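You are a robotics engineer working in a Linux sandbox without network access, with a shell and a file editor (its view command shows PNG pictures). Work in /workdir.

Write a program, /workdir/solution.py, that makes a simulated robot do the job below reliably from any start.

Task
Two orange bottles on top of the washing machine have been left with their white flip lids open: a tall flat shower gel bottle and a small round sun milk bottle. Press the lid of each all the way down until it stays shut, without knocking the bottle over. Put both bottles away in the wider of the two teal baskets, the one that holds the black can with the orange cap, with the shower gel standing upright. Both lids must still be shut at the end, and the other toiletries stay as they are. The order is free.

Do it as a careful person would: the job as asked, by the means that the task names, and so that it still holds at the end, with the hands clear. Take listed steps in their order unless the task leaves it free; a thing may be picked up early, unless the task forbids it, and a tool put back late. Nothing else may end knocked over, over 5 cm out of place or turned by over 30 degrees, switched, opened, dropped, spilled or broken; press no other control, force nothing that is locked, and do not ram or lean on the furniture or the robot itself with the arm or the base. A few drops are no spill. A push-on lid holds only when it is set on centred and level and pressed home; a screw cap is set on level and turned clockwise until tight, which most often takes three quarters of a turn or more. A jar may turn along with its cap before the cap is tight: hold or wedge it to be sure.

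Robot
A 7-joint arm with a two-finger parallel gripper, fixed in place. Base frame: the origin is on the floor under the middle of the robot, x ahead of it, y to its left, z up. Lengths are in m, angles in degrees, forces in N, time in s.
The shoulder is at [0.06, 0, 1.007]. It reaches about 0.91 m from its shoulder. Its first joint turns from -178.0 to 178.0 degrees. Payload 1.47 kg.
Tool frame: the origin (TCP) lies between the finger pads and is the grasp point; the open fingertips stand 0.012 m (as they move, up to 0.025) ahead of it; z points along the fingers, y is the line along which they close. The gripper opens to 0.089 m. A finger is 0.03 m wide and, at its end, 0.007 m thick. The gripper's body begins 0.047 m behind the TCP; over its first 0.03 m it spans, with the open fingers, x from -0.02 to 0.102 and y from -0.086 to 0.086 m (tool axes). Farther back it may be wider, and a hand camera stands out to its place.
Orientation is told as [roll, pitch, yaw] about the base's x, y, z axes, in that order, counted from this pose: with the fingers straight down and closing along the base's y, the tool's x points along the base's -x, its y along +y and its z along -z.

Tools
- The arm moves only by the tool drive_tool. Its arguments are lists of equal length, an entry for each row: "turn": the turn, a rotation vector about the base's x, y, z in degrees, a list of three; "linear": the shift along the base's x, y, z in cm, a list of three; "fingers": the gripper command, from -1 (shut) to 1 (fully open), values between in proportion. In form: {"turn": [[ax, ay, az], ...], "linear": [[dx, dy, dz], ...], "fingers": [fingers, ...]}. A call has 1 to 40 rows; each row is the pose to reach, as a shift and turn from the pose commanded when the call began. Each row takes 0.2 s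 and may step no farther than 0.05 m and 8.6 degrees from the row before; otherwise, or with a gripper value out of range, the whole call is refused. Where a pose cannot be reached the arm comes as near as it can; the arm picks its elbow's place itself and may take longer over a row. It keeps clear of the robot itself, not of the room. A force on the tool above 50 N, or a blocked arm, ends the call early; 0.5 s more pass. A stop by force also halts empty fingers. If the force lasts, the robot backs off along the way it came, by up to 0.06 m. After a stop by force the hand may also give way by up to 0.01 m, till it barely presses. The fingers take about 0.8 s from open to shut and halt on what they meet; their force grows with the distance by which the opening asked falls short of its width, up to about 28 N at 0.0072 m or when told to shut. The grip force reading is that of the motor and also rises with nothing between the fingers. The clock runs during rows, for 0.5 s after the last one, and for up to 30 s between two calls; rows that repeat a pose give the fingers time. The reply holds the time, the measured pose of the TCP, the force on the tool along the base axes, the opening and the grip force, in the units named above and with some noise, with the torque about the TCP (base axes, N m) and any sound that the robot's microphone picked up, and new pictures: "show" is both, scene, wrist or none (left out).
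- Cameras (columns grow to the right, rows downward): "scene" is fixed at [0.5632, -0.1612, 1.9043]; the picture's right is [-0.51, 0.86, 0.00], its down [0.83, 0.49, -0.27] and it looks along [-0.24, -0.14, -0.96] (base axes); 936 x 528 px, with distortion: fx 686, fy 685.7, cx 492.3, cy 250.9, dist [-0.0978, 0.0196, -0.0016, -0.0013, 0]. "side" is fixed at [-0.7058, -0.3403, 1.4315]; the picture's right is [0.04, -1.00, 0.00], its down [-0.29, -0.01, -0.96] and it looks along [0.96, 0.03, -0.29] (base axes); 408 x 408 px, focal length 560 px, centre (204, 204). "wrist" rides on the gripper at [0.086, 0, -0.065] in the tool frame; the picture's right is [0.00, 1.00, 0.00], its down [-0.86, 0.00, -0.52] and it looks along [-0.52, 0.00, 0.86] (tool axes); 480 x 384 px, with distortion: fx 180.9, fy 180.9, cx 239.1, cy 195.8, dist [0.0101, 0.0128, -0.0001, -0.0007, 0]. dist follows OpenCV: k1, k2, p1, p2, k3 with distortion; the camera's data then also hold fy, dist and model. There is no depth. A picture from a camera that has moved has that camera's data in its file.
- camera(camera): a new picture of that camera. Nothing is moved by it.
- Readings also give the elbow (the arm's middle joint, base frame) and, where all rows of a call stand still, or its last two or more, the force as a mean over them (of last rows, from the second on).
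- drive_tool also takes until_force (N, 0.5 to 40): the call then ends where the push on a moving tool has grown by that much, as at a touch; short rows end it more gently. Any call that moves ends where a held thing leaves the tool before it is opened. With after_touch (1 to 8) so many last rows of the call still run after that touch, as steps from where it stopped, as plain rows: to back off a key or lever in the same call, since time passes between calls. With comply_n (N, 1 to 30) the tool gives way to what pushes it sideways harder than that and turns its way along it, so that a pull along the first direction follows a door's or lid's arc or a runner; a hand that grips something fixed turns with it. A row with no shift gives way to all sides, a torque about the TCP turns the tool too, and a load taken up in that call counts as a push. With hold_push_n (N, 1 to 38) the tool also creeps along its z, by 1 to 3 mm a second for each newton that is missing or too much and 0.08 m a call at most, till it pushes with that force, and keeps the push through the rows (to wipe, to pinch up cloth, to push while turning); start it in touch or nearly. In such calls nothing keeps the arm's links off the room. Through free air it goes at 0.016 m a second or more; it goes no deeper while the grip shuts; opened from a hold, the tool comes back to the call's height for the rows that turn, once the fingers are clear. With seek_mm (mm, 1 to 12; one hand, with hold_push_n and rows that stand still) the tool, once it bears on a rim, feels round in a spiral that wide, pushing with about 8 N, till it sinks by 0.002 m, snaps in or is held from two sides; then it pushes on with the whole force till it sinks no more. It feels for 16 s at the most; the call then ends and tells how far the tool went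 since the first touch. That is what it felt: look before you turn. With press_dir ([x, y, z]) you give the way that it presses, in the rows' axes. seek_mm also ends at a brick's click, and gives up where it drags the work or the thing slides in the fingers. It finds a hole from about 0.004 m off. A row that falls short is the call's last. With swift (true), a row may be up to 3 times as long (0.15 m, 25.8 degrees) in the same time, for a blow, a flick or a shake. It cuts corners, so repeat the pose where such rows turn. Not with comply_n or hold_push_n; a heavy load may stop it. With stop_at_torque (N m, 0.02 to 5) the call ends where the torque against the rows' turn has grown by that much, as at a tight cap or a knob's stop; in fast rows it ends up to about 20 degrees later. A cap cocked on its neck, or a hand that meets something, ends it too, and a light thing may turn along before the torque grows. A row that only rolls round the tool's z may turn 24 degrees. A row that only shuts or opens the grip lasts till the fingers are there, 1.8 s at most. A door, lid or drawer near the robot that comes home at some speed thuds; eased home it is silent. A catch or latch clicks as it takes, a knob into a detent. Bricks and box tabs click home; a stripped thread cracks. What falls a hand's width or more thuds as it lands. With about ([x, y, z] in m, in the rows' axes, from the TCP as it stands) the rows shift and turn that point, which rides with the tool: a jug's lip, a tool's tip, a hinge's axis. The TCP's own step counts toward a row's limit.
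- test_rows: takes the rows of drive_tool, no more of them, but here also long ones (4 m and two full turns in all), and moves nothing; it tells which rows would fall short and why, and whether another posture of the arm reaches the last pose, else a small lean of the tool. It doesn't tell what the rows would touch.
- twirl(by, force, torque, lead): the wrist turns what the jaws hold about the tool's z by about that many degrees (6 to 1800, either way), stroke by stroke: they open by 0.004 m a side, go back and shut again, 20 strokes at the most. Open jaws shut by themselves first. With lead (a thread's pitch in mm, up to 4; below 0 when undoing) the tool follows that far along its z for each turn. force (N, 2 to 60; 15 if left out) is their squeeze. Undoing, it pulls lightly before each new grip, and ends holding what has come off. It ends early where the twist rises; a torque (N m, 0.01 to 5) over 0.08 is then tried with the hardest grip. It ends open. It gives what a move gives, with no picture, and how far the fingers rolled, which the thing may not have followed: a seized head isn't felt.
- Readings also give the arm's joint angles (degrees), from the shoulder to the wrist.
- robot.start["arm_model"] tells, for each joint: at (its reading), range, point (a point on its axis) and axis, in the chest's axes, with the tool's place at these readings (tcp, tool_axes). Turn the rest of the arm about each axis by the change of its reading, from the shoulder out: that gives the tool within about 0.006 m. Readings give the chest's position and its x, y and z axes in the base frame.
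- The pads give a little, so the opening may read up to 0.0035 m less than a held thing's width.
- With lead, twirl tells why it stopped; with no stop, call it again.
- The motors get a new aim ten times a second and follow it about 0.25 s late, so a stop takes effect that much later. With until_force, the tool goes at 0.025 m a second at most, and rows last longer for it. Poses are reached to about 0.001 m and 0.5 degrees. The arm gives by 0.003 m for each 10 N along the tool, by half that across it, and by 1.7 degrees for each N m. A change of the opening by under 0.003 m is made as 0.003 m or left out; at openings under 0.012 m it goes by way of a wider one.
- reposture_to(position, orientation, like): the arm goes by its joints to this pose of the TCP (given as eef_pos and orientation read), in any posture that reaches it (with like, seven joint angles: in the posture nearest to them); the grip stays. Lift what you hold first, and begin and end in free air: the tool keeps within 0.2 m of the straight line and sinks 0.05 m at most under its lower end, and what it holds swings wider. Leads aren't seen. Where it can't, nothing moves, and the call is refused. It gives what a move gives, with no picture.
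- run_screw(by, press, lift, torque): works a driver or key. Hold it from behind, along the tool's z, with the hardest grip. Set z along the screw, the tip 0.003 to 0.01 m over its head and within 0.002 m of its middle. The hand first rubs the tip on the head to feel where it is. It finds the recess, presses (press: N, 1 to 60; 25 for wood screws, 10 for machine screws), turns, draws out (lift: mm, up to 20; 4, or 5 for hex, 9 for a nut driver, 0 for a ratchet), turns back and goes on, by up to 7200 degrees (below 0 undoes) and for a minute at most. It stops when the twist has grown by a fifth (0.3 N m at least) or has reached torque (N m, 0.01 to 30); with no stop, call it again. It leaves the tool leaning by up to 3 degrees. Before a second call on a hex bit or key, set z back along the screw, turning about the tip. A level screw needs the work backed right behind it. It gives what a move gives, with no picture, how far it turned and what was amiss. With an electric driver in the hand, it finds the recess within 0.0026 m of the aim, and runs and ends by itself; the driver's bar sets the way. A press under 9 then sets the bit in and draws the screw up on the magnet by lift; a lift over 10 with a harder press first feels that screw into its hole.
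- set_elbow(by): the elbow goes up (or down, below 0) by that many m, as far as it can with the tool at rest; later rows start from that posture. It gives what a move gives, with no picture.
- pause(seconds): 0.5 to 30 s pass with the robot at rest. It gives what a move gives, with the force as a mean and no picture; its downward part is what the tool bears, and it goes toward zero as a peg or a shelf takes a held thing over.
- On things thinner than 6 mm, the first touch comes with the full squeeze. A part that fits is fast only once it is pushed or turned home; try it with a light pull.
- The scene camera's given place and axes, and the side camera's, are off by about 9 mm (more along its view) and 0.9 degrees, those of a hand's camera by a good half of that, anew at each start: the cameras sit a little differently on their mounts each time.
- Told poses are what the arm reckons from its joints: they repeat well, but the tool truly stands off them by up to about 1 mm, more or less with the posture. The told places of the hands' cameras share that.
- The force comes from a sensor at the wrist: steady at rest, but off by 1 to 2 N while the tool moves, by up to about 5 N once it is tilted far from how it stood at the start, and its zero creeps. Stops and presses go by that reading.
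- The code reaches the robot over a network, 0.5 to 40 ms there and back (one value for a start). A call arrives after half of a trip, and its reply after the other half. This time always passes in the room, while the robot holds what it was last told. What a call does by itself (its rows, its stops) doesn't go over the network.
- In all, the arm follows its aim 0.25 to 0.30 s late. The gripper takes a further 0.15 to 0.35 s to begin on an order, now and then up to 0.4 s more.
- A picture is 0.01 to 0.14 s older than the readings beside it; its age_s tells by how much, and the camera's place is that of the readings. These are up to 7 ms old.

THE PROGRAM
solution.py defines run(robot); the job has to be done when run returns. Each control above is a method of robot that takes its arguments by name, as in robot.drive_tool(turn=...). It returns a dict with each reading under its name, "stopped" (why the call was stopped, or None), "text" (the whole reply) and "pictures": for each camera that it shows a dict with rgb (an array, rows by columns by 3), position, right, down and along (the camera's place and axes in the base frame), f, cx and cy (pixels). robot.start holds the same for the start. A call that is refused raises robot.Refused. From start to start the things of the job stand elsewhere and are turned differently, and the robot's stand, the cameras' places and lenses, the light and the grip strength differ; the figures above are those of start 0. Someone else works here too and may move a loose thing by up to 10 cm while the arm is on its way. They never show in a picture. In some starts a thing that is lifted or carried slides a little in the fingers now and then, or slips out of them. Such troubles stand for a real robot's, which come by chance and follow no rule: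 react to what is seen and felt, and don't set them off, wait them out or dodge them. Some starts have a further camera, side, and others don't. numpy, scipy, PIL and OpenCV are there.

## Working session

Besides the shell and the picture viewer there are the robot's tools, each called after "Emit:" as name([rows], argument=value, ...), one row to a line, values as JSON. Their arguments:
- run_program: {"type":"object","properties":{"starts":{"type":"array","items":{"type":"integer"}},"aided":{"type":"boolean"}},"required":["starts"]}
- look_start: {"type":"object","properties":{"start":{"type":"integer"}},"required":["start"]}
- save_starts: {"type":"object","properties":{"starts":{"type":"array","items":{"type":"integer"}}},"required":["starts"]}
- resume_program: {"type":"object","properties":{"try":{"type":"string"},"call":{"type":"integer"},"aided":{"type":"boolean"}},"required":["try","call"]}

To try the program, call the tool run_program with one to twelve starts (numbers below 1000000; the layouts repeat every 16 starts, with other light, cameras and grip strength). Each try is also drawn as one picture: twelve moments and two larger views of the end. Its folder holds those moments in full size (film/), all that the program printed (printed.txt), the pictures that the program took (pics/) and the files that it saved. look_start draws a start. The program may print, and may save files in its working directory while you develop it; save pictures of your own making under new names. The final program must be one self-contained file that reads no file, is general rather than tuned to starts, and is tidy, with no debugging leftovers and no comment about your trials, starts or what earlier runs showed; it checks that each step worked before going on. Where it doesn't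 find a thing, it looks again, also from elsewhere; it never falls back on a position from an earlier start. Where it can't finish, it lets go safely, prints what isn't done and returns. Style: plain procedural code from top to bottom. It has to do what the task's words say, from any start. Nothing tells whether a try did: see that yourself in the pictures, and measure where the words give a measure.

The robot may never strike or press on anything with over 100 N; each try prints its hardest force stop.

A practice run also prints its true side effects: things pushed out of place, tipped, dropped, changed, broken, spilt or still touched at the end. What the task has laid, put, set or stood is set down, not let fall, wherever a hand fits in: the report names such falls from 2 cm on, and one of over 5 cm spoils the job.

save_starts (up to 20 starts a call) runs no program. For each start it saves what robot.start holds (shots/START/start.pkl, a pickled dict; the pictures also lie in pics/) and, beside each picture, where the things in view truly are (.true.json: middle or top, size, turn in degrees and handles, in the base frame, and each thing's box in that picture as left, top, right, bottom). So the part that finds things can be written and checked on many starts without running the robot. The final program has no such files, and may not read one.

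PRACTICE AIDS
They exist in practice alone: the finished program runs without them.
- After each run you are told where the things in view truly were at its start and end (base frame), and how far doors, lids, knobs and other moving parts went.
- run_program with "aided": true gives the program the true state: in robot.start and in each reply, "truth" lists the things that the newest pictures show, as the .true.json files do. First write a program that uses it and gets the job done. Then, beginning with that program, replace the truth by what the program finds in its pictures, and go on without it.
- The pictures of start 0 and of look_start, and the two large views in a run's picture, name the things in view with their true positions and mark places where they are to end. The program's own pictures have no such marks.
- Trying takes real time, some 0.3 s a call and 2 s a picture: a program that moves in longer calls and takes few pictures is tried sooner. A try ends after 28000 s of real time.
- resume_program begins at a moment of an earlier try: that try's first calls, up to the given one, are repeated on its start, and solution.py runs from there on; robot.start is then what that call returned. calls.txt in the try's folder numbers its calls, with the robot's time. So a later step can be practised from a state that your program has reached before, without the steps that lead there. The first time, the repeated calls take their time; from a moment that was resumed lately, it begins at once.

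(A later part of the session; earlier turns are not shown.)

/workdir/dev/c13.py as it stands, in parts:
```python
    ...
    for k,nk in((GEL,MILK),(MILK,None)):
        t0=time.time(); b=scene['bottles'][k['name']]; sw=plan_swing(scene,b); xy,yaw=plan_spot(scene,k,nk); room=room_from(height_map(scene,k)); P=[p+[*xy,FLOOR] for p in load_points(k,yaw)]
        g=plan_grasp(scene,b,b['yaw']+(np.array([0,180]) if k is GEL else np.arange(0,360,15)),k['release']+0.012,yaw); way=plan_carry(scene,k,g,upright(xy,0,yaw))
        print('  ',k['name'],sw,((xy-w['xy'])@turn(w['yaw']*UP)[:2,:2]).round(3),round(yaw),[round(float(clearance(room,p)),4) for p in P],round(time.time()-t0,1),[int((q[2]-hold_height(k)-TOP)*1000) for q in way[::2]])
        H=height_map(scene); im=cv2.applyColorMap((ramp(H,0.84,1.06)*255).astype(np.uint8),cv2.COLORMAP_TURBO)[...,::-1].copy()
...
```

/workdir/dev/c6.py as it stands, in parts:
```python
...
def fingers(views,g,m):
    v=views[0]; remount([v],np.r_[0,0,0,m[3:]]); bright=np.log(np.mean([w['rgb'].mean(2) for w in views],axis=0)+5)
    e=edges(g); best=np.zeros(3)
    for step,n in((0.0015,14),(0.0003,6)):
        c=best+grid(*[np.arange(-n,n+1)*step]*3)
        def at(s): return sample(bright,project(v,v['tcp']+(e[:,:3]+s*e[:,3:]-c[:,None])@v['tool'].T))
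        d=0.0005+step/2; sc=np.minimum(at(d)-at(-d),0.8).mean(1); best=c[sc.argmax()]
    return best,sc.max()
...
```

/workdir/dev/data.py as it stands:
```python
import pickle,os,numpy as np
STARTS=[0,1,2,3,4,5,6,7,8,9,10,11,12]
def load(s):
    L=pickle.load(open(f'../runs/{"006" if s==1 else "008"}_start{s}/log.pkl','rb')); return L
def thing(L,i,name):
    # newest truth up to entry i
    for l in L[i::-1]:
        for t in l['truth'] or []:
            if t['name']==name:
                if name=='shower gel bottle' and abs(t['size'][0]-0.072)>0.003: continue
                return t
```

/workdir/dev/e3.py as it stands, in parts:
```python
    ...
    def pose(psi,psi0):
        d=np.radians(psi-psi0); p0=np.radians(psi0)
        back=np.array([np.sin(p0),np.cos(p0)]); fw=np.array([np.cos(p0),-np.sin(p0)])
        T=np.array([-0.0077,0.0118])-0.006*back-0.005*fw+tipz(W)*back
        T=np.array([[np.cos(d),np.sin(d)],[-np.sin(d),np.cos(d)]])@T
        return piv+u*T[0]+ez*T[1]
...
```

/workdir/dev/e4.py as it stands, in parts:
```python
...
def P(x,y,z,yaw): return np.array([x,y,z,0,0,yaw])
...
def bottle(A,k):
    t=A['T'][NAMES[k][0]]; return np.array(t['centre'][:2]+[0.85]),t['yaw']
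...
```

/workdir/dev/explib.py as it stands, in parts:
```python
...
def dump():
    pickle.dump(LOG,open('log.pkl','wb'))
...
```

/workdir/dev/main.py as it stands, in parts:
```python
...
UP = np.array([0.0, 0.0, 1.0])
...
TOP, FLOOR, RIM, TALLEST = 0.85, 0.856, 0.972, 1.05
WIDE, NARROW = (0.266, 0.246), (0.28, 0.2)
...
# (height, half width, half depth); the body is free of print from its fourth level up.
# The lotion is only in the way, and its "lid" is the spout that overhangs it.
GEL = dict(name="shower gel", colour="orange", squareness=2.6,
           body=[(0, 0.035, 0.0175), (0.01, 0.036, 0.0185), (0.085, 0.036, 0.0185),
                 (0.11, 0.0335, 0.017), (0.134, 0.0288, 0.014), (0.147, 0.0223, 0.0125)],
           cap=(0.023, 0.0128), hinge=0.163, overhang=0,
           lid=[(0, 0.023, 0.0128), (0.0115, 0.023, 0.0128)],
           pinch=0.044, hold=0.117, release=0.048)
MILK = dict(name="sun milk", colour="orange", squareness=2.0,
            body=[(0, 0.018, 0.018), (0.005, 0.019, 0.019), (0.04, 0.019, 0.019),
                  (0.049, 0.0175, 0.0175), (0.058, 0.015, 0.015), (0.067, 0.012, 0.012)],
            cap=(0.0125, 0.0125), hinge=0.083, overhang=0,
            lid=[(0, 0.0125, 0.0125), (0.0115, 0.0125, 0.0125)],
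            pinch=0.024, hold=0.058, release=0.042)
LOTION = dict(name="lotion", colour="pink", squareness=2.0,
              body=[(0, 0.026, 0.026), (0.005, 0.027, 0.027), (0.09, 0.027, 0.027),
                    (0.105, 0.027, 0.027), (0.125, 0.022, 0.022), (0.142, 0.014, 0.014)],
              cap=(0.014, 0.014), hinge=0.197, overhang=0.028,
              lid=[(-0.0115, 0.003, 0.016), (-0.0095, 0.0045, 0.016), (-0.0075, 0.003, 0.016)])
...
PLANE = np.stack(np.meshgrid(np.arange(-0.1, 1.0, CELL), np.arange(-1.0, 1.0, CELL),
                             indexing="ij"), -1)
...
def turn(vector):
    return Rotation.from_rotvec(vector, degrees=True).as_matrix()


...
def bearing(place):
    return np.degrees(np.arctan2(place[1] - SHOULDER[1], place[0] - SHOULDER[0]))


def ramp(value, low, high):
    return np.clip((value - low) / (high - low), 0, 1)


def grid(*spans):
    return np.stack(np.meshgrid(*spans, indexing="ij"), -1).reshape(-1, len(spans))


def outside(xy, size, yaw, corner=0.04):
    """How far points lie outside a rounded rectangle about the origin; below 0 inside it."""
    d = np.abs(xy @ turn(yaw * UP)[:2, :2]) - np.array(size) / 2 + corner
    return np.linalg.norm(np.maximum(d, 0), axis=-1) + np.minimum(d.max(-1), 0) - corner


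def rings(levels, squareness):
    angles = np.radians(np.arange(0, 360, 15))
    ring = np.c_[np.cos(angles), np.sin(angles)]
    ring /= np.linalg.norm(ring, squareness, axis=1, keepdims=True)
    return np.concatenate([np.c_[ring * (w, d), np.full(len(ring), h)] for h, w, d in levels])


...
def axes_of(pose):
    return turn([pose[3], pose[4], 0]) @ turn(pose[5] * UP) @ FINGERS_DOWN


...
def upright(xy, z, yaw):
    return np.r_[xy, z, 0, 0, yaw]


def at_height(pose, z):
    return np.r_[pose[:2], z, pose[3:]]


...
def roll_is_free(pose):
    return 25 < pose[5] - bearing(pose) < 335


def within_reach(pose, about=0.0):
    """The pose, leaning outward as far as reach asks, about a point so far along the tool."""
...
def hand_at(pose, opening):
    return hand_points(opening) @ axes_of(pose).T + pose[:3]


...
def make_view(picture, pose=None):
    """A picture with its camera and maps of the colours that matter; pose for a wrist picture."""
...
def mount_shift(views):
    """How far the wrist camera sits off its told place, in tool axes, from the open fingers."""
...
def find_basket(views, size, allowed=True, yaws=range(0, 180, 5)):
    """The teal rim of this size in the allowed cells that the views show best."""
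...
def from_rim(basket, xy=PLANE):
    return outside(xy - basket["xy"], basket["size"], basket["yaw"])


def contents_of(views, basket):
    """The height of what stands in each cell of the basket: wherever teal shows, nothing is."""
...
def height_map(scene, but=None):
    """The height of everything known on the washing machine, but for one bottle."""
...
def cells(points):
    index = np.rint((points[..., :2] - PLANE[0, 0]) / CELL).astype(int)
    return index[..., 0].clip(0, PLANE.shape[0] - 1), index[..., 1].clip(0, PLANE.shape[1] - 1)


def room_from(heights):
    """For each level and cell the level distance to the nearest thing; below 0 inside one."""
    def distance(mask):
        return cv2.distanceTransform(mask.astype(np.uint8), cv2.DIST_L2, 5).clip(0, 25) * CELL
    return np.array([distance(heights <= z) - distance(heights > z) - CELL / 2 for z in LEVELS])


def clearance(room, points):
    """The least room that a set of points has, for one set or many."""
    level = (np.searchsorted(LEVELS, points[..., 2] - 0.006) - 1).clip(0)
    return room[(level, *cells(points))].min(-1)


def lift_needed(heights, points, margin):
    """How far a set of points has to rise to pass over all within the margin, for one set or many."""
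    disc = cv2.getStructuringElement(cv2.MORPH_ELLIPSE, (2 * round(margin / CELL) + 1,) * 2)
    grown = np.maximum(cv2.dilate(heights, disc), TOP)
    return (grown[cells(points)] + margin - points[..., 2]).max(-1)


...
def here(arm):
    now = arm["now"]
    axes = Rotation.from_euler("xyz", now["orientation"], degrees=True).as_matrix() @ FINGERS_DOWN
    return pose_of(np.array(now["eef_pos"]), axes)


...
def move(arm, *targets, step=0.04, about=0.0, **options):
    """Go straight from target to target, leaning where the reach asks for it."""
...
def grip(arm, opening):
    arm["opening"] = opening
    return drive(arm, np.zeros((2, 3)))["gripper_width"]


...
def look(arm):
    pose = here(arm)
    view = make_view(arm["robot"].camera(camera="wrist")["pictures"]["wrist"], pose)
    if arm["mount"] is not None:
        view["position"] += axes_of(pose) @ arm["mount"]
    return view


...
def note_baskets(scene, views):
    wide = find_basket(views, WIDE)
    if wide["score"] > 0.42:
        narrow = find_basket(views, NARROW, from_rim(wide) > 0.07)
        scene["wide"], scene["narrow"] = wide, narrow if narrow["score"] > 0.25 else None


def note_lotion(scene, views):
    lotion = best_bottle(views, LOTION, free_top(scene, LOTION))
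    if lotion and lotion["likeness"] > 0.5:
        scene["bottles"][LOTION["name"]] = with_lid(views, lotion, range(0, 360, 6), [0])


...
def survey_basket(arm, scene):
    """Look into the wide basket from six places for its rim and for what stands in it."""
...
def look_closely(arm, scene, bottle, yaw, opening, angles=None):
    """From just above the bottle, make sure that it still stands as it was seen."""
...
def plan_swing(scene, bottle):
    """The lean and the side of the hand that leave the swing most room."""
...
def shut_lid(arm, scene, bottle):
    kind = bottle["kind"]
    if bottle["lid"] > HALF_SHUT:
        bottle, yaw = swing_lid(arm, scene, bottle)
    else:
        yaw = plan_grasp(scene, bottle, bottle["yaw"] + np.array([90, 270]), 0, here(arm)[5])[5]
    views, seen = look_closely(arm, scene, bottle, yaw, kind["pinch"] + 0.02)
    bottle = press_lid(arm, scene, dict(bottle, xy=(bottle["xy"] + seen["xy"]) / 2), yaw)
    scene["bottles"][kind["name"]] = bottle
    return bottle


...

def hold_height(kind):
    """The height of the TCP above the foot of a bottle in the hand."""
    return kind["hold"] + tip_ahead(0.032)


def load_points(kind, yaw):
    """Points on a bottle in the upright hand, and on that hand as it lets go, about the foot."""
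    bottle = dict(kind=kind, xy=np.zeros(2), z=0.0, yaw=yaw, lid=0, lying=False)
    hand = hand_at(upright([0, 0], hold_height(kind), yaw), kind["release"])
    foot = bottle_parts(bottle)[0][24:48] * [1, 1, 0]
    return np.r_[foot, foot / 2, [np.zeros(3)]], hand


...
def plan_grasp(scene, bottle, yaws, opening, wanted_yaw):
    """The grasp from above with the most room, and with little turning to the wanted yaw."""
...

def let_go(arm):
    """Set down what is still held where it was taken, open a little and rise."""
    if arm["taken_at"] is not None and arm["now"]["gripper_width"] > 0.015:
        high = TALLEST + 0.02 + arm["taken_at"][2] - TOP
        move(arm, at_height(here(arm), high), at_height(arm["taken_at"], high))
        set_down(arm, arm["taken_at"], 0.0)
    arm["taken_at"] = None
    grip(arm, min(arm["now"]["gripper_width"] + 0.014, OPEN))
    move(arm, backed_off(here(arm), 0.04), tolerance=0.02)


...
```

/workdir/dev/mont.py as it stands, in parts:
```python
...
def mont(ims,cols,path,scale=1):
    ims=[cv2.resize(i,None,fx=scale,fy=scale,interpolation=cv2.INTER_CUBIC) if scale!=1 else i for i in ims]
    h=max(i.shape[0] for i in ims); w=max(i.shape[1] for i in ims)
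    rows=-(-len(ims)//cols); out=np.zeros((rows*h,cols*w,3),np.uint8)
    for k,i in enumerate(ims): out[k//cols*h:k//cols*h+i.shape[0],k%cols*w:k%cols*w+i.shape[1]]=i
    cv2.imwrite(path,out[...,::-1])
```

```bash
cd /workdir/dev; cat e4.py; cat mo.py | sed -n 1,70p; python - <<'EOF'
import json,glob,numpy as np
for s in range(16):
    T=json.load(open(glob.glob(f'../shots/{s}/pics/*scene*.true.json')[0])); T=T['things'] if isinstance(T,dict) else T
    g=[t for t in T if t['name']=='shower gel bottle' and abs(t['size'][0]-0.072)<0.003][0]
    l=[t for t in T if t['name']=='lotion bottle'][0]; m=[t for t in T if t['name']=='travel bottle']
    a=np.radians(g['yaw']); R=np.array([[np.cos(a),-np.sin(a)],[np.sin(a),np.cos(a)]])
    print(s,'lotion in gel frame',((np.array(l['centre'][:2])-g['centre'][:2])@R).round(3),'milk',[((np.array(t['centre'][:2])-g['centre'][:2])@R).round(3) for t in m],[t['yaw'] for t in m])
EOF
```

```text
NAMES={'gel':('shower gel bottle','peach shower gel flip lid',0.044,0.163),'small':('travel bottle','travel sun milk flip lid',0.024,0.083)}
def P(x,y,z,yaw): return np.array([x,y,z,0,0,yaw])
def travel(A,t,z=1.10,**kw):
    q=here(A); a=q.copy(); a[2]=max(q[2],z); b=np.array(t,float); b[2]=max(b[2],z)
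    return go(A,a,b,t,**kw)
def bottle(A,k):
    t=A['T'][NAMES[k][0]]; return np.array(t['centre'][:2]+[0.85]),t['yaw']
def job(A,k):
    name,lid,W,H=NAMES[k]
    c,yaw=bottle(A,k); b=bearing(c)
    rel=(40,85,130,175,220,265,310) if k=='gel' else (300,220,140,60)
    for a in rel:
        travel(A,P(c[0],c[1],1.10 if k=='gel' else 1.03,b+a),z=1.10 if k=='gel' or a==300 else 1.03,w=OPEN); snap(A,k+'_orbit')
    for attempt in range(3):
        c,yaw=bottle(A,k); ax=unit(yaw); u=np.cross(ax,UP); piv=c-0.012*u+H*UP
        best=None
        for flip in(0,180):
            for psi0 in(-25,-15,-35,-5,-45,5,-55,15):
                qs=[]
                R0=turn(np.cross(UP,u)*psi0)@turn([0,0,yaw+90+flip])@DOWN
                back=-R0[:,2]; fw=np.cross(np.cross(UP,u),back)
                p0=piv-0.0077*u+0.0118*UP-0.006*back-0.005*fw+tipz(W)*back
                qs=[pose_of(p0+0.04*back,R0)]
                for d in np.arange(0,50,3.5):
                    M=turn(np.cross(UP,u)*d); qs.append(pose_of(piv+M@(p0-piv),M@R0))
                qs.append(pose_of(qs[-1][:3]-0.04*axes_of(qs[-1])[:,2],axes_of(qs[-1])))
                ok=all(stretch(q)<0.635 and 25<q[5]-bearing(q)<335 for q in qs)
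                if ok and (best is None or abs(psi0+25)<best[0]): best=(abs(psi0+25),qs,psi0)
        if best is None: print('NO PLAN'); return
        qs=best[1]; print(k,'psi0',best[2])
        travel(A,qs[0],z=1.09 if k=='gel' else 1.03,w=W+0.02); snap(A,k+'_pre')
        if np.linalg.norm(bottle(A,k)[0]-c)<0.003: break
    go(A,qs[1],step=0.015); snap(A,k+'_around')
    print('grip',grip(A,W-0.006)); 
    rows(A,[qs[1]-[0,0,0.002,0,0,0]]*3+[q-[0,0,0.002+0.0001*i,0,0,0] for i,q in enumerate(qs[2:-1])]); snap(A,k+'_swung'); print('swung',A['r']['ft_force'],A['T'][lid]['now'],A['T'][name]['tilt'])
    grip(A,W+0.02); go(A,qs[-1])
    q=here(A); go(A,P(c[0],c[1],piv[2]+0.065,q[5]),w=0); snap(A,k+'_half')
    c2,yaw=bottle(A,k); print('shift',(c2-c).round(3),A['T'][lid]['now']); c=c2; piv=c-0.012*u+H*UP
    def F(a,h): return P(*(piv+u*a/1000+UP*(h/1000+tipz(0))),q[5])
    go(A,F(2,30),F(3,25),F(8,21),F(13,16),step=0.004); go(A,F(13,30)); snap(A,k+'_nearly'); print('nearly',A['T'][lid]['now'],(bottle(A,k)[0]-c).round(3))
    go(A,F(14,18)); go(A,F(14,5),until_force=2); z0=A['r']['eef_pos'][2]
    for i in range(12):
        r=A['r']=A['robot'].drive_tool(turn=[[0,0,0]]*3,linear=[[0,0,-0.15],[0,0,-0.3],[0,0,-0.3]],fingers=[-1]*3)
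        0 and print('  ',r['ft_force'],round((r['eef_pos'][2]-piv[2]-tipz(0))*1000,1),'click' in r['text'],r['stopped'])
        if 'click' in r['text'] or r['ft_force'][2]>40: print('press',r['ft_force'],'click' in r['text']); break
    r=A['r']=A['robot'].drive_tool(turn=[[0,0,0]]*3,linear=[[0,0,1],[0,0,2],[0,0,3.5]],fingers=[-1]*3)
    go(A,F(14,18)); go(A,F(14,5),until_force=2); print('touch before/after',round((z0-piv[2]-tipz(0))*1000,1),round((A['r']['eef_pos'][2]-piv[2]-tipz(0))*1000,1))
    go(A,F(14,50)); grip(A,OPEN); snap(A,k+'_shut'); print('shut',A['T'][lid]['now'],(bottle(A,k)[0]-c).round(3))
    # basket
    for d in ((-0.02,0,40),(0.03,0.04,90),(0,0.06,140),(0.0,0.05,220),(0.0,-0.02,300)) if k=='gel' else ((-0.03,0.06,40),(-0.03,0.06,140)):
        bc=np.array(A['T']['big teal basket']['top']); travel(A,P(bc[0]+d[0],bc[1]+d[1],1.11,bearing(bc)+d[2]),z=1.11); snap(A,k+'_basket')
    B=A['T']['big teal basket']; bc=np.array(B['top']); by=B['yaw']+180
    off=(0.022,0.075) if k=='gel' else (-0.062,0.077)
    spot=bc+turn([0,0,by])@[off[0],off[1],0]
    for attempt in range(3):
        c,yaw=bottle(A,k); b=bearing(c)
        gy=b+90+(yaw-b-90)%180 if k=='gel' else b+180
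        gz=(0.174-0.045 if k=='gel' else 0.094-0.026)+tipz(0.03)
        g=leaned(P(c[0],c[1],0.85+gz,gy))
        travel(A,g+[0,0,0.07,0,0,0],z=1.10,w=0.06 if k=='gel' else 0.05); snap(A,k+'_pregrasp')
        if np.linalg.norm(bottle(A,k)[0]-c)<0.003: break
    go(A,g,step=0.02); f0=A['r']['ft_force']; print('grasp',grip(A,0)); A['held']=name
    def rel(tag):
        snap(A,k+tag); t=A['T'][name]; q=here(A)
        print(tag,A['r']['t'],'in hand',((np.array(t['centre'])-q[:3])@axes_of(q)).round(3),'tilt',t['tilt'],'lean',q[3:5].round(0),'w',A['r']['gripper_width'],A['r']['ft_force'],t['centre'])
        return A['r']['gripper_width']>0.01
    rel('_gripped')
    top=1.062+gz if k=='gel' else 1.062+gz
    ok=go(A,g+[0,0,0.02,0,0,0],step=0.02,pivot=gz); ok=rel('_lift') and ok
    if not ok: return
    ok=go(A,np.r_[g[:2],top,g[3:]],pivot=gz); ok=rel('_up') and ok
    if not ok: return
    py=by+180 if k=='gel' else bearing(spot)+30
    ok=go(A,P(spot[0],spot[1],top,py),pivot=gz); ok=rel('_over') and ok
    if not ok: return
    ok=go(A,P(spot[0],spot[1],0.856+gz+0.02,py),step=0.025,pivot=gz); ok=rel('_in') and ok
    go(A,P(spot[0],spot[1],0.856+gz-0.006,py),until_force=3); rel('_down')
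    grip(A,0.05 if k=='gel' else 0.036); q=here(A); go(A,np.r_[q[:2],1.10,q[3:]]); snap(A,k+'_placed')
def run(robot):
    import sys; sys.stdout=open('out.txt','w',buffering=1)
    A=dict(robot=robot,r=robot.start,w=OPEN,T={})
    snap(A,'start','scene')
    try:
        job(A,'gel'); job(A,'small')
        snap(A,'end','scene')
    finally:
        sys.stdout=sys.__stdout__; pickle.dump(LOG,open('log.pkl','wb'))
import numpy as np, cv2, pickle
from scipy.spatial.transform import Rotation as Rot
UP=np.array([0,0,1.]); DOWN=np.diag([-1.,1.,-1.]); SHOULDER=np.array([0.06,0,1.007]); OPEN=0.0888
LOG=[]
def turn(v): return Rot.from_rotvec(v,degrees=True).as_matrix()
def bearing(p): return np.degrees(np.arctan2(p[1]-SHOULDER[1],p[0]-SHOULDER[0]))
def unit(a): return np.array([np.cos(np.radians(a)),np.sin(np.radians(a)),0.])
def axes_of(q): return turn([q[3],q[4],0])@turn([0,0,q[5]])@DOWN
def pose_of(p,R):
    ax=np.cross(-UP,R[:,2]); s=np.linalg.norm(ax)
    lean=ax/max(s,1e-9)*np.degrees(np.arctan2(s,-R[2,2]))
    M=turn(-lean)@R@DOWN; b=bearing(p)
    return np.r_[p,lean[:2],b+(np.degrees(np.arctan2(M[1,0],M[0,0]))-b)%360]
def stretch(q):
    z=axes_of(q)[:,2]; v=q[:3]-0.2468*z-SHOULDER; a=v@z
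    return np.hypot(a,np.linalg.norm(v-a*z)-0.076)
def leaned(q,pivot=0.):
    # lean outward until reachable, about the point `pivot` m along the tool's z
    R=axes_of(q); c=q[:3]+pivot*R[:,2]; t=-np.cross(UP,unit(bearing(q)))
    for a in np.arange(0,40,0.5):
        M=turn(t*a)@R; n=pose_of(c-pivot*M[:,2],M); n[5]=q[5]+(n[5]-q[5]+180)%360-180
        if stretch(n)<0.635: break
    return n
def tipz(w): return 0.012+np.sqrt(0.055**2-(w/2-0.0089)**2)-0.04204
def here(A): r=A['r']; return pose_of(np.array(r['eef_pos']),Rot.from_euler('xyz',r['orientation'],degrees=True).as_matrix()@DOWN)
def rows(A,qs,**kw):
    for k in range(0,len(qs),20):
        q0=here(A); R0=axes_of(q0); ch=qs[k:k+20]
        r=A['robot'].drive_tool(turn=[Rot.from_matrix(axes_of(q)@R0.T).as_rotvec(degrees=True).tolist() for q in ch],linear=[((q[:3]-q0[:3])*100).tolist() for q in ch],fingers=[float(np.clip(2*A['w']/OPEN-1,-1,1))]*len(ch),**kw)
        A['r']=r
        snd=[l for l in r['text'].split('\n') if 'heard' in l]
        if snd or r['stopped']: print('   t',r['t'],'stopped:',(r['stopped'] or '')[:70],snd,r['eef_pos'],r['ft_force'],r['gripper_width'])
        if r['stopped']: return False
    e=here(A)-qs[-1]
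    if np.linalg.norm(e[:3])>0.004 or np.abs(e[3:]).max()>2: print('   SHORT',e.round(3),A['r']['joint angles'])
    return True
def go(A,*ts,w=None,step=0.04,hold=1,pivot=0.,**kw):
    if w is not None: A['w']=w
    q=here(A); qs=[]
    for t in ts:
        t=np.array(t,float); n=int(max(1,np.ceil(np.linalg.norm(t[:3]-q[:3])/step),np.ceil(np.linalg.norm(t[3:]-q[3:])/6.5)))
        while True:
            seg=[q]+[leaned(q+(t-q)*k/n,pivot) for k in range(1,n+1)]
            d=np.diff(seg,axis=0)
            if (np.linalg.norm(d[:,:3],axis=1).max()<0.047 and np.linalg.norm(d[:,3:],axis=1).max()<7.5) or n>80: break
            n+=1
        qs+=seg[1:]; q=seg[-1]
    return rows(A,qs+[qs[-1]]*hold,**kw)
def grip(A,w):
    A['w']=w; r=A['robot'].drive_tool(turn=[[0,0,0]]*2,linear=[[0,0,0]]*2,fingers=[float(np.clip(2*w/OPEN-1,-1,1))]*2); A['r']=r
    return r['gripper_width']
def snap(A,tag,cam='wrist'):
    r=A['robot'].camera(camera=cam)
    LOG.append(dict(tag=tag,cam=cam,pic=r['pictures'][cam],truth=r.get('truth'),q=here(A),w=A['r']['gripper_width'],t=A['r']['t']))
    for t in r.get('truth') or []:
        n=t['name']
        if n=='shower gel bottle' and abs(t['centre'][2]-0.937)<0.002 and abs(t['yaw']+179)<2: continue
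        if n in('shower gel bottle','travel bottle','lotion bottle','big teal basket','peach shower gel flip lid','travel sun milk flip lid'):
            if n in A['T'] and n in('shower gel bottle','travel bottle','lotion bottle','big teal basket'):
                k='centre' if 'centre' in t else 'top'
                d=np.array(t[k])-A['T'][n][k]
                if np.linalg.norm(d)>0.012 and A.get('held')!=n: print('   MOVED',n,tag,A['r']['t'],d.round(3),A['T'][n]['yaw'],t['yaw'],t.get('tilt'))
            A['T'][n]=t
    return r
0 lotion in gel frame [ 0.023 -0.092] milk [array([0.015, 0.11 ])] [171.0]
1 lotion in gel frame [-0.104 -0.007] milk [array([ 0.1  , -0.078])] [-93.0]
2 lotion in gel frame [ 0.124 -0.085] milk [array([-0.089,  0.051])] [-139.0]
3 lotion in gel frame [ 0.127 -0.   ] milk [array([-0.084,  0.029])] [17.0]Traceback (most recent call last):
  File "<stdin>", line 5, in <module>
IndexError: list index out of range
```

```bash
cd /workdir/dev; cat > lay.py <<'EOF'
import json,glob,numpy as np
def layout(s):
    out={}
    for f in glob.glob(f'../shots/{s}/pics/*.true.json'):
        T=json.load(open(f)); T=T['things'] if isinstance(T,dict) else T
        for t in T:
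            if t['name']=='shower gel bottle' and abs(t['size'][0]-0.072)>0.003: continue
            out[t['name']]=t
    return out
if __name__=='__main__':
  for s in range(16):
    T=layout(s); g=T['shower gel bottle']
    a=np.radians(g['yaw']); R=np.array([[np.cos(a),-np.sin(a)],[np.sin(a),np.cos(a)]])
    f=lambda n:((np.array(T[n].get('centre',T[n].get('top'))[:2])-g['centre'][:2])@R).round(3) if n in T else None
    print(s,g['centre'][:2],g['yaw'],'lotion',f('lotion bottle'),'milk',f('travel bottle'),T.get('travel bottle',{}).get('yaw'),T.get('big teal basket',{}).get('top'))
EOF
python lay.py
```

```text
0 [0.401, -0.457] 139.0 lotion [ 0.023 -0.092] milk [0.015 0.11 ] 171.0 [0.601, -0.225, 0.856]
1 [0.641, -0.302] -179.0 lotion [0.186 0.067] milk [0.286 0.259] -93.0 [0.613, -0.225, 0.856]
2 [0.36, -0.405] 97.0 lotion [ 0.124 -0.085] milk [-0.089  0.051] -139.0 [0.586, -0.125, 0.856]
3 [0.356, -0.44] 87.0 lotion [ 0.127 -0.   ] milk [-0.084  0.029] 17.0 [0.52, -0.166, 0.856]
4 [0.376, -0.361] -97.0 lotion None milk [0.148 0.015] 121.0 [0.616, -0.175, 0.856]
5 [0.32, -0.478] 174.0 lotion [-0.069 -0.114] milk [-0.104  0.117] 37.0 [0.558, -0.225, 0.856]
6 [0.359, -0.4] 83.0 lotion [0.088 0.007] milk [-0.091  0.015] -4.0 [0.52, -0.165, 0.856]
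7 [0.331, -0.451] 127.0 lotion [ 0.063 -0.13 ] milk [-0.08   0.055] 22.0 [0.554, -0.175, 0.856]
8 [0.359, -0.424] -75.0 lotion [-0.088  0.065] milk [ 0.146 -0.082] -171.0 [0.556, -0.175, 0.856]
9 [0.347, -0.426] -133.0 lotion [-0.115 -0.086] milk [0.089 0.066] 59.0 [0.52, -0.136, 0.856]
10 [0.34, -0.479] -90.0 lotion [-0.108  0.023] milk [0.08 0.01] 70.0 [0.52, -0.224, 0.856]
11 [0.338, -0.338] 87.0 lotion [ 0.02 -0.08] milk [-0.188 -0.072] -81.0 [0.576, -0.175, 0.856]
12 [0.39, -0.332] -90.0 lotion [-0.108  0.023] milk [ 0.084 -0.011] -44.0 [0.57, -0.077, 0.856]
13 [0.548, -0.197] -179.0 lotion [0.186 0.067] milk [0.197 0.309] -45.0 [0.52, -0.12, 0.856]
14 [0.364, -0.344] 101.0 lotion [ 0.099 -0.018] milk [-0.174  0.062] -164.0 [0.52, -0.096, 0.856]
15 [0.331, -0.448] -121.0 lotion [-0.13  -0.041] milk [0.063 0.062] -162.0 [0.52, -0.169, 0.856]
```

```bash
cd /workdir/dev; python - <<'EOF'
s=open('main.py').read()
s=s.replace("pinch=0.044, hold=0.117, release=0.048)","pinch=0.044, holds=(0.139, 0.151, 0.163), release=0.048)")
s=s.replace("pinch=0.024, hold=0.058, release=0.042)","pinch=0.024, holds=(0.08, 0.09), release=0.042)")
s=s.replace("# The lotion is only in the way,","# The holds are heights of the TCP above its foot when it is carried, the surest first.\n# The lotion is only in the way,")
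old=s[s.index("def hold_height(kind):"):s.index("def let_go(arm):")]
new='''def load_points(kind, yaw, hold):
    """Points under a bottle in the upright hand, and on that hand as it lets go, about the foot."""
    foot = rings([(0, *kind["body"][1][1:])], kind["squareness"]) @ turn(yaw * UP).T
    return np.r_[foot, foot / 2, [np.zeros(3)]], hand_at(upright([0, 0], hold, yaw), kind["release"])


def spots_for(room, basket, kind, hold):
    """Rows of (room, x, y, yaw) for standing the bottle on the basket's floor, the best first."""
    places = PLANE[from_rim(basket) < -0.036]
    places, spots = np.c_[places, np.full(len(places), FLOOR)], []
    for yaw in bearing(basket["xy"]) + np.arange(45, 316, 10):
        foot, hand = load_points(kind, yaw, hold)
        free = clearance(room, places[:, None] + foot)
        fits = places[free > 0]
        free = np.minimum(free[free > 0], clearance(room, fits[:, None] + hand))
        spots.append(np.c_[free, fits[:, :2], np.full(len(fits), yaw)])
    spots = np.concatenate(spots)
    return spots[np.argsort(-spots[:, 0])]


def plan_spot(scene, kind, hold, next_kind):
    """The pose for setting down with the most room, also for the bottle that comes next."""
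    room = room_from(height_map(scene, kind))
    spots = spots_for(room, scene["wide"], kind, hold)[:1500:5]
    if not len(spots) or spots[0, 0] < 0.001:
        raise RuntimeError("no free place for it shows in the basket")
    later = spots_for(room, scene["wide"], next_kind, next_kind["holds"][0]) if next_kind else []
    if len(later):
        later = later[:600:5]
        needed = np.array([np.concatenate(load_points(next_kind, yaw, next_kind["holds"][0]))
                           + [x, y, FLOOR] for _, x, y, yaw in later])
        above = (needed[..., 2] > FLOOR + kind["hinge"] + 0.02)
        size = 2 * np.array(kind["body"][1][1:])
        left = [np.minimum((outside(needed[..., :2] - [x, y], size, yaw, 0.015) + above).min(1),
                           later[:, 0]).max() for _, x, y, yaw in spots]
        spots = spots[np.argsort(-np.minimum(spots[:, 0], left) - 0.1 * spots[:, 0])]
    return upright(spots[0, 1:3], FLOOR + hold, spots[0, 3])


def hand_poses(scene, bottle, yaws, height, opening):
    """The poses over the bottle, at this height above its foot, that leave the hand most room."""
    room, away = room_from(height_map(scene, bottle["kind"])), bearing(bottle["xy"])
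    poses = [within_reach(upright(bottle["xy"], TOP + height, away + (yaw - away) % 360))
             for yaw in yaws]
    free = [clearance(room, hand_at(pose, opening)) if roll_is_free(pose) else 0 for pose in poses]
    enough = max(0.002, min(max(free) - 0.002, 0.02))
    return [pose for pose, gap in zip(poses, free) if gap >= enough]


def plan_grasps(scene, bottle):
    """The surest hold that there is room for, and the poses that give it."""
    kind = bottle["kind"]
    yaws = bottle["yaw"] + (np.array([0, 180]) if kind is GEL else np.arange(0, 360, 15))
    for hold in kind["holds"]:
        grasps = hand_poses(scene, bottle, yaws, hold, kind["release"] + 0.004)
        if grasps:
            return hold, grasps
    raise RuntimeError("there is no room for the hand around it")


def plan_carry(scene, kind, start, end):
    """Poses from start to end that stay low and go around other things rather than over them."""
    heights, hold = height_map(scene, kind), end[2] - FLOOR
    shares = np.linspace(0, 1, 25)
    yaws = start[5] + shares * (end[5] - start[5])
    loads = np.array([np.concatenate(load_points(kind, yaw, hold)) for yaw in yaws])
    bends = (start[:2] + end[:2]) / 2 + grid(*[np.arange(-0.16, 0.17, 0.02)] * 2)
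    first, second = [np.linalg.norm(bends - pose[:2], axis=1)[:, None] + 1e-6 for pose in (start, end)]
    gone = shares * (first + second)
    paths = (start[:2] + ramp(gone, 0, first)[..., None] * (bends - start[:2])[:, None]
             + ramp(gone, first, first + second)[..., None] * (end[:2] - bends)[:, None])
    feet = np.dstack([paths, np.full(gone.shape, TOP)])
    lifts = ndimage.maximum_filter1d(lift_needed(heights, feet[:, :, None] + loads, 0.022), 3)
    lifts = np.minimum(np.maximum.accumulate(lifts, 1), np.maximum.accumulate(lifts[:, ::-1], 1)[:, ::-1])
    risk = 0.05 + lifts + 0.2 * (heights[cells(feet)] > 0)
    best = (risk.mean(1) * gone[:, -1]).argmin()
    return [upright(xy, TOP + lift + hold, yaw) for xy, lift, yaw in zip(paths[best], lifts[best], yaws)]


def set_down(arm, pose, about):
    """Lower what is held to the pose until it bears; it may have slid down in the fingers."""
    move(arm, at_height(pose, pose[2] + 0.028), step=0.025, about=about)
    for _ in range(4):
        before = here(arm)[2]
        if not move(arm, at_height(pose, pose[2] - 0.008), about=about, until_force=2.5):
            return
        if here(arm)[2] < pose[2] + 0.003 or here(arm)[2] > before - 0.003:
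            return


def put_away(arm, scene, bottle, next_kind):
    kind = bottle["kind"]
    note_lotion(scene, survey_basket(arm, scene))
    hold, grasps = plan_grasps(scene, bottle)
    goal = plan_spot(scene, kind, hold, next_kind)
    grasp = min(grasps, key=lambda pose: abs(pose[5] - goal[5]))
    way = plan_carry(scene, kind, grasp, goal)
    views, seen = look_closely(arm, scene, bottle, grasp[5], kind["release"] + 0.004)
    grasp[:2] += (seen["xy"] - bottle["xy"]) / 2
    move(arm, grasp, step=0.02)
    if not 0.022 < grip(arm, 0) < 0.04:
        raise RuntimeError("it was not between the fingers")
    arm["taken_at"] = grasp
    move(arm, *way, step=0.03, about=hold)
    look(arm)
    set_down(arm, goal, hold)
    grip(arm, kind["release"])
    arm["taken_at"] = None
    move(arm, at_height(here(arm), here(arm)[2] + 0.1), step=0.025)
    scene["bottles"][kind["name"]] = dict(bottle, xy=goal[:2], z=FLOOR,
                                          yaw=bottle["yaw"] + goal[5] - grasp[5])


'''
s=s.replace(old,new)
s=s.replace('''        yaw = plan_grasp(scene, bottle, bottle["yaw"] + np.array([90, 270]), 0, here(arm)[5])[5]
''','''        yaw = hand_poses(scene, bottle, bottle["yaw"] + np.array([90, 270]), kind["hinge"] + 0.03, 0)[0][5]
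''')
open('main.py','w').write(s)
s=open('c13.py').read()
s=s.replace("sw=plan_swing(scene,b); xy,yaw=plan_spot(scene,k,nk);","sw=plan_swing(scene,b); hold,G=plan_grasps(scene,b); goal=plan_spot(scene,k,hold,nk); xy,yaw=goal[:2],goal[5];").replace("load_points(k,yaw)","load_points(k,yaw,hold)")
s=s.replace("g=plan_grasp(scene,b,b['yaw']+(np.array([0,180]) if k is GEL else np.arange(0,360,15)),k['release']+0.012,yaw); way=plan_carry(scene,k,g,upright(xy,0,yaw))","g=min(G,key=lambda p:abs(p[5]-yaw)); way=plan_carry(scene,k,g,goal)").replace("hold_height(k)","hold").replace("k['name'],sw,","k['name'],sw,hold,")
open('c13.py','w').write(s)
EOF
python c13.py
```

```text
0 shower gel [-0.1  0.2] 3 100 [0.93 0.9  0.82 0.83]
0 sun milk [ 0.9 -0. ] -3 100 [0.83 0.84 0.83 0.72]
  lotion [1. 0.] basket [ 1.2 -0.6] 4 0.6948025 6.4
   shower gel (-25, 180) 0.139 [0.029 0.048] 222 [0.0092, 0.0092] 2.4 [57, 218, 218, 218, 218, 218, 218, 218, 237, 237, 237, 237, 237]Traceback (most recent call last):
  File "/workdir/dev/c13.py", line 17, in <module>
    t0=time.time(); b=scene['bottles'][k['name']]; sw=plan_swing(scene,b); hold,G=plan_grasps(scene,b); goal=plan_spot(scene,k,hold,nk); xy,yaw=goal[:2],goal[5]; room=room_from(height_map(scene,k)); P=[p+[*xy,FLOOR] for p in load_points(k,yaw,hold)]
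                                                                                                             ~~~~~~~~~^^^^^^^^^^^^^^^^^
  File "/workdir/dev/main.py", line 788, in plan_spot
    raise RuntimeError("no free place for it shows in the basket")
RuntimeError: no free place for it shows in the basket
```

View /tmp/a.png

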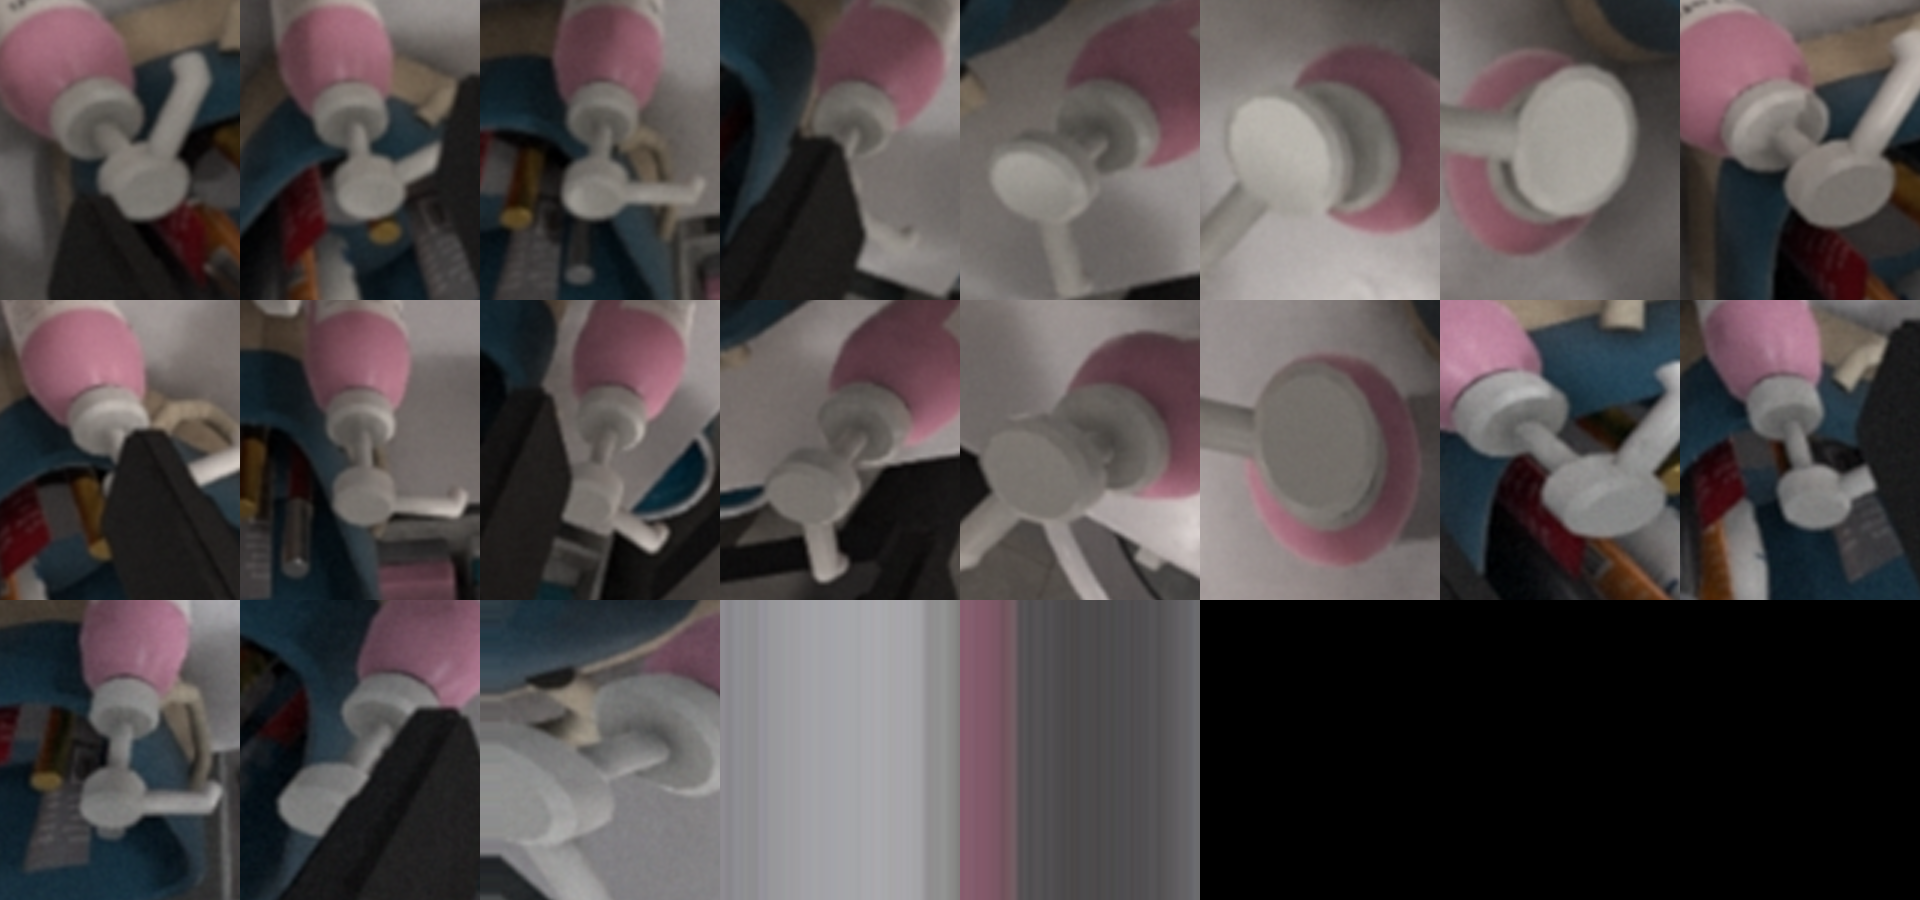

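```bash
cd /workdir/dev; cat > c18.py <<'EOF'
from data import *; from mont import mont
from main import *
SC={}
for s in STARTS:
    L=load(s); mk=lambda tag:[make_view(l['pic'],l['q']) for l in L if l['tag']==tag]
    O=mk('gel_orbit'); B=mk('gel_basket'); sh=mount_shift(O[:4])
    for v in O+B: v['position']+=axes_of(v['pose'])@sh
    scene=dict(wide=None,narrow=None,bottles={}); note_baskets(scene,[make_view(L[0]['pic'])]); note_lotion(scene,O[::2])
    for k,n in((GEL,'shower gel bottle'),(MILK,'travel bottle')):
        t=thing(L,7,n); scene['bottles'][k['name']]=dict(kind=k,xy=np.array(t['centre'][:2]),z=TOP,yaw=t['yaw'],lid=100,lying=False)
    w=find_basket(B,WIDE); w=scene['wide']=find_basket(B,WIDE,True,w['yaw']+np.arange(-3,4)); w['contents']=contents_of(B,w)
    for b in scene['bottles'].values(): b['kind']=b['kind']['name']
    SC[s]=scene
pickle.dump(SC,open('/tmp/sc.pkl','wb'))
EOF
python c18.py; cat > c19.py <<'EOF'
import pickle,time,sys; from mont import mont
from main import *
SC=pickle.load(open('/tmp/sc.pkl','rb')); K={k['name']:k for k in(GEL,MILK,LOTION)}; ims=[]
for s in map(int,sys.argv[1:]):
    scene=SC[s]; w=scene['wide']
    for b in scene['bottles'].values(): b['kind']=K[b['kind']]
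    for k,nk in((GEL,MILK),(MILK,None)):
        b=scene['bottles'][k['name']]=dict(scene['bottles'][k['name']],lid=0); t0=time.time()
        H=height_map(scene); im=cv2.applyColorMap((ramp(H,0.84,1.06)*255).astype(np.uint8),cv2.COLORMAP_TURBO)[...,::-1].copy()
        try:
            hold,G=plan_grasps(scene,b); goal=plan_spot(scene,k,hold,nk); xy,yaw=goal[:2],goal[5]; room=room_from(height_map(scene,k)); P=[p+[*xy,FLOOR] for p in load_points(k,yaw,hold)]
            g=min(G,key=lambda p:abs(p[5]-yaw)); way=plan_carry(scene,k,g,goal)
            print(s,k['name'],hold,((xy-w['xy'])@turn(w['yaw']*UP)[:2,:2]).round(3),round(yaw),[round(float(clearance(room,p)),4) for p in P],round(time.time()-t0,1),[int((q[2]-hold-TOP)*1000) for q in way[::2]])
            for p in P+[np.array(way)[:,:3]]: p=p[p[:,2]<1.04] if p is P[1] else p; im[cells(p)]=255
            scene['bottles'][k['name']]=dict(b,xy=xy,z=FLOOR,yaw=yaw,lid=0)
        except RuntimeError as e: print(s,k['name'],e)
        i,j=cells(np.array(w['xy'])); ims.append(cv2.resize(im[i-80:i+40,j-110:j+45],None,fx=3,fy=3,interpolation=cv2.INTER_NEAREST))
mont(ims[::2]+ims[1::2],len(ims)//2,'/tmp/a.png')
EOF
python c19.py 0 3 7 11
```

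```text
Traceback (most recent call last):
  File "/workdir/dev/c18.py", line 11, in <module>
    w=find_basket(B,WIDE); w=scene['wide']=find_basket(B,WIDE,True,w['yaw']+np.arange(-3,4)); w['contents']=contents_of(B,w)
  File "/workdir/dev/main.py", line 377, in find_basket
    total, count = from_above(views, "teal", RIM)
    ^^^^^^^^^^^^
TypeError: cannot unpack non-iterable numpy.float32 object
Traceback (most recent call last):
  File "/workdir/dev/c19.py", line 3, in <module>
    SC=pickle.load(open('/tmp/sc.pkl','rb')); K={k['name']:k for k in(GEL,MILK,LOTION)}; ims=[]
                   ~~~~^^^^^^^^^^^^^^^^^^^^
FileNotFoundError: [Errno 2] No such file or directory: '/tmp/sc.pkl'
```

View /tmp/a.png

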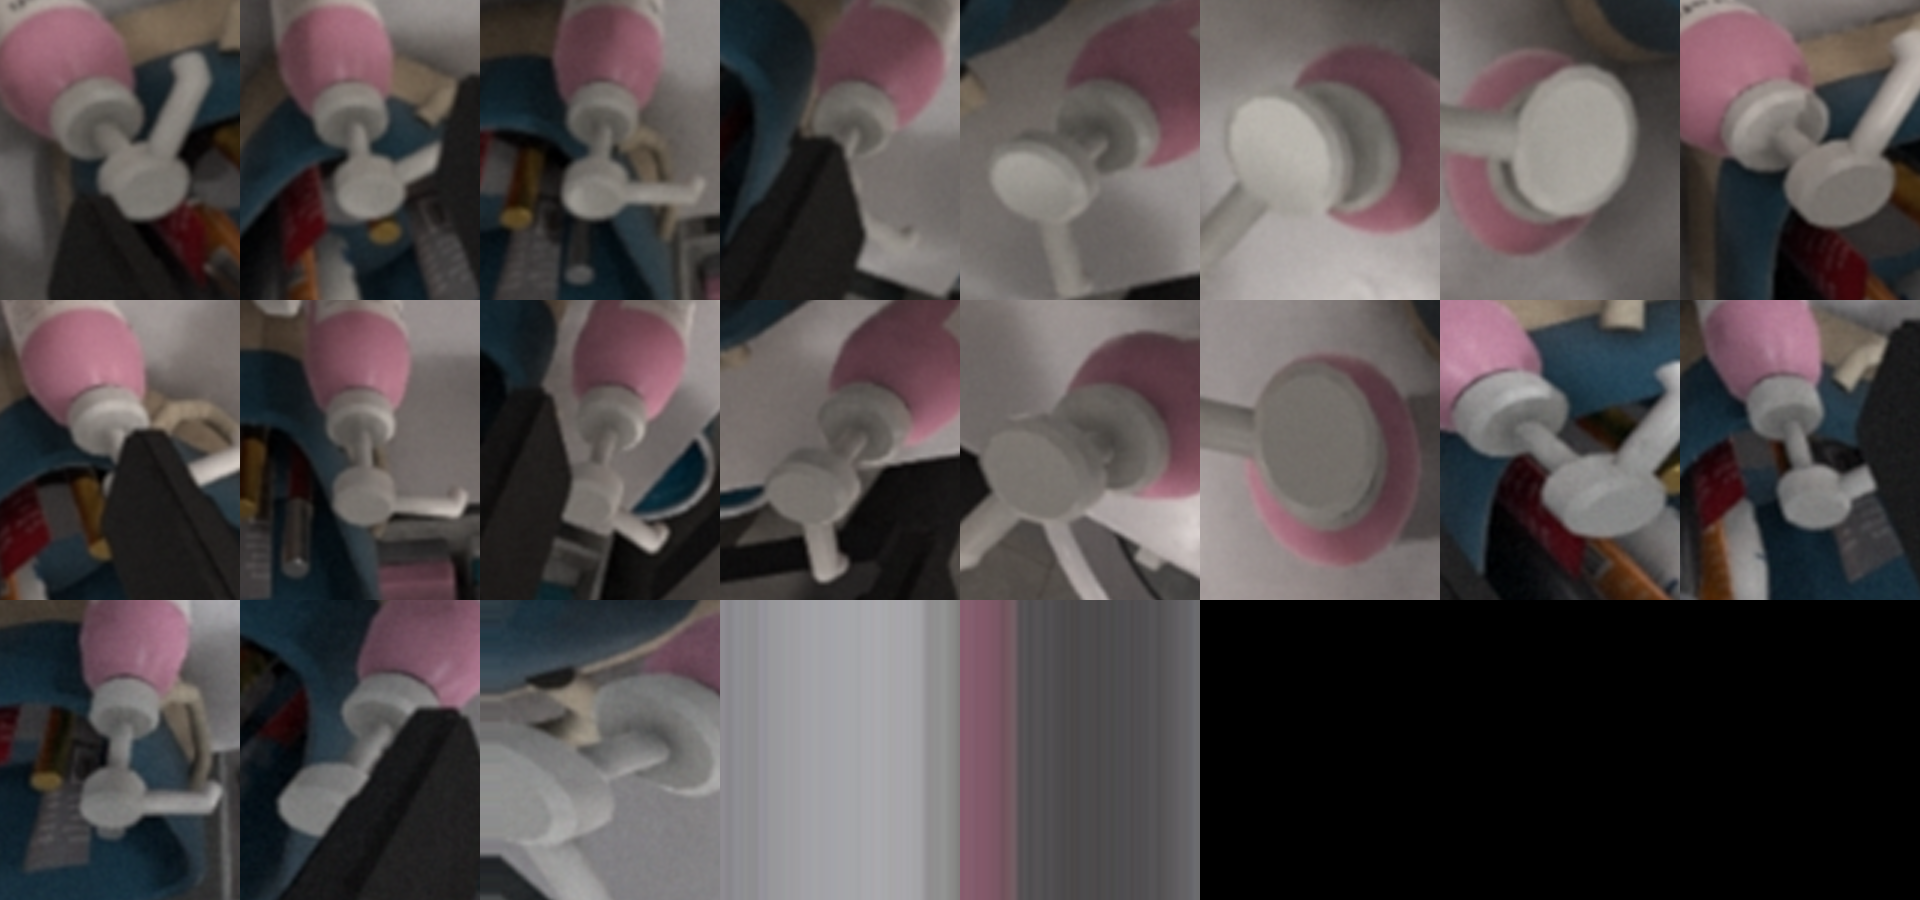

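```bash
cd /workdir/dev; sed -i "s/; sh=mount_shift(O\[:4\])$/; sh=mount_shift(O[:4])\n    if not B: continue/" c18.py; rm -f /tmp/a.png; python c18.py && python c19.py 0 3 7 11
```

```text
0 shower gel 0.139 [0.029 0.048] 222 [0.0092, 0.0092] 2.4 [57, 218, 218, 218, 218, 218, 218, 218, 237, 237, 237, 237, 237]
0 sun milk no free place for it shows in the basket
3 shower gel 0.163 [0.058 0.083] 175 [0.002, 0.002] 2.6 [71, 164, 217, 217, 217, 217, 217, 221, 227, 227, 227, 192, 192]
3 sun milk 0.08 [-0.043  0.068] 265 [0.002, 0.002] 0.8 [22, 22, 22, 87, 103, 103, 103, 103, 143, 147, 157, 157, 157]
7 shower gel 0.139 [0.036 0.021] 235 [0.002, 0.0092] 2.4 [22, 33, 222, 222, 222, 222, 222, 237, 237, 237, 237, 237, 237]
7 sun milk 0.08 [-0.036  0.074] 275 [0.002, 0.002] 0.8 [22, 22, 22, 22, 95, 95, 95, 95, 143, 147, 182, 186, 176]
11 shower gel 0.163 [-0.084  0.073] 56 [0.002, 0.0348] 2.6 [211, 211, 211, 211, 211, 161, 161, 161, 161, 161, 161, 161, 161]
11 sun milk 0.08 [0.008 0.066] 286 [0.018, 0.002] 0.9 [95, 155, 165, 165, 218, 218, 218, 218, 218, 226, 226, 226, 216]
```

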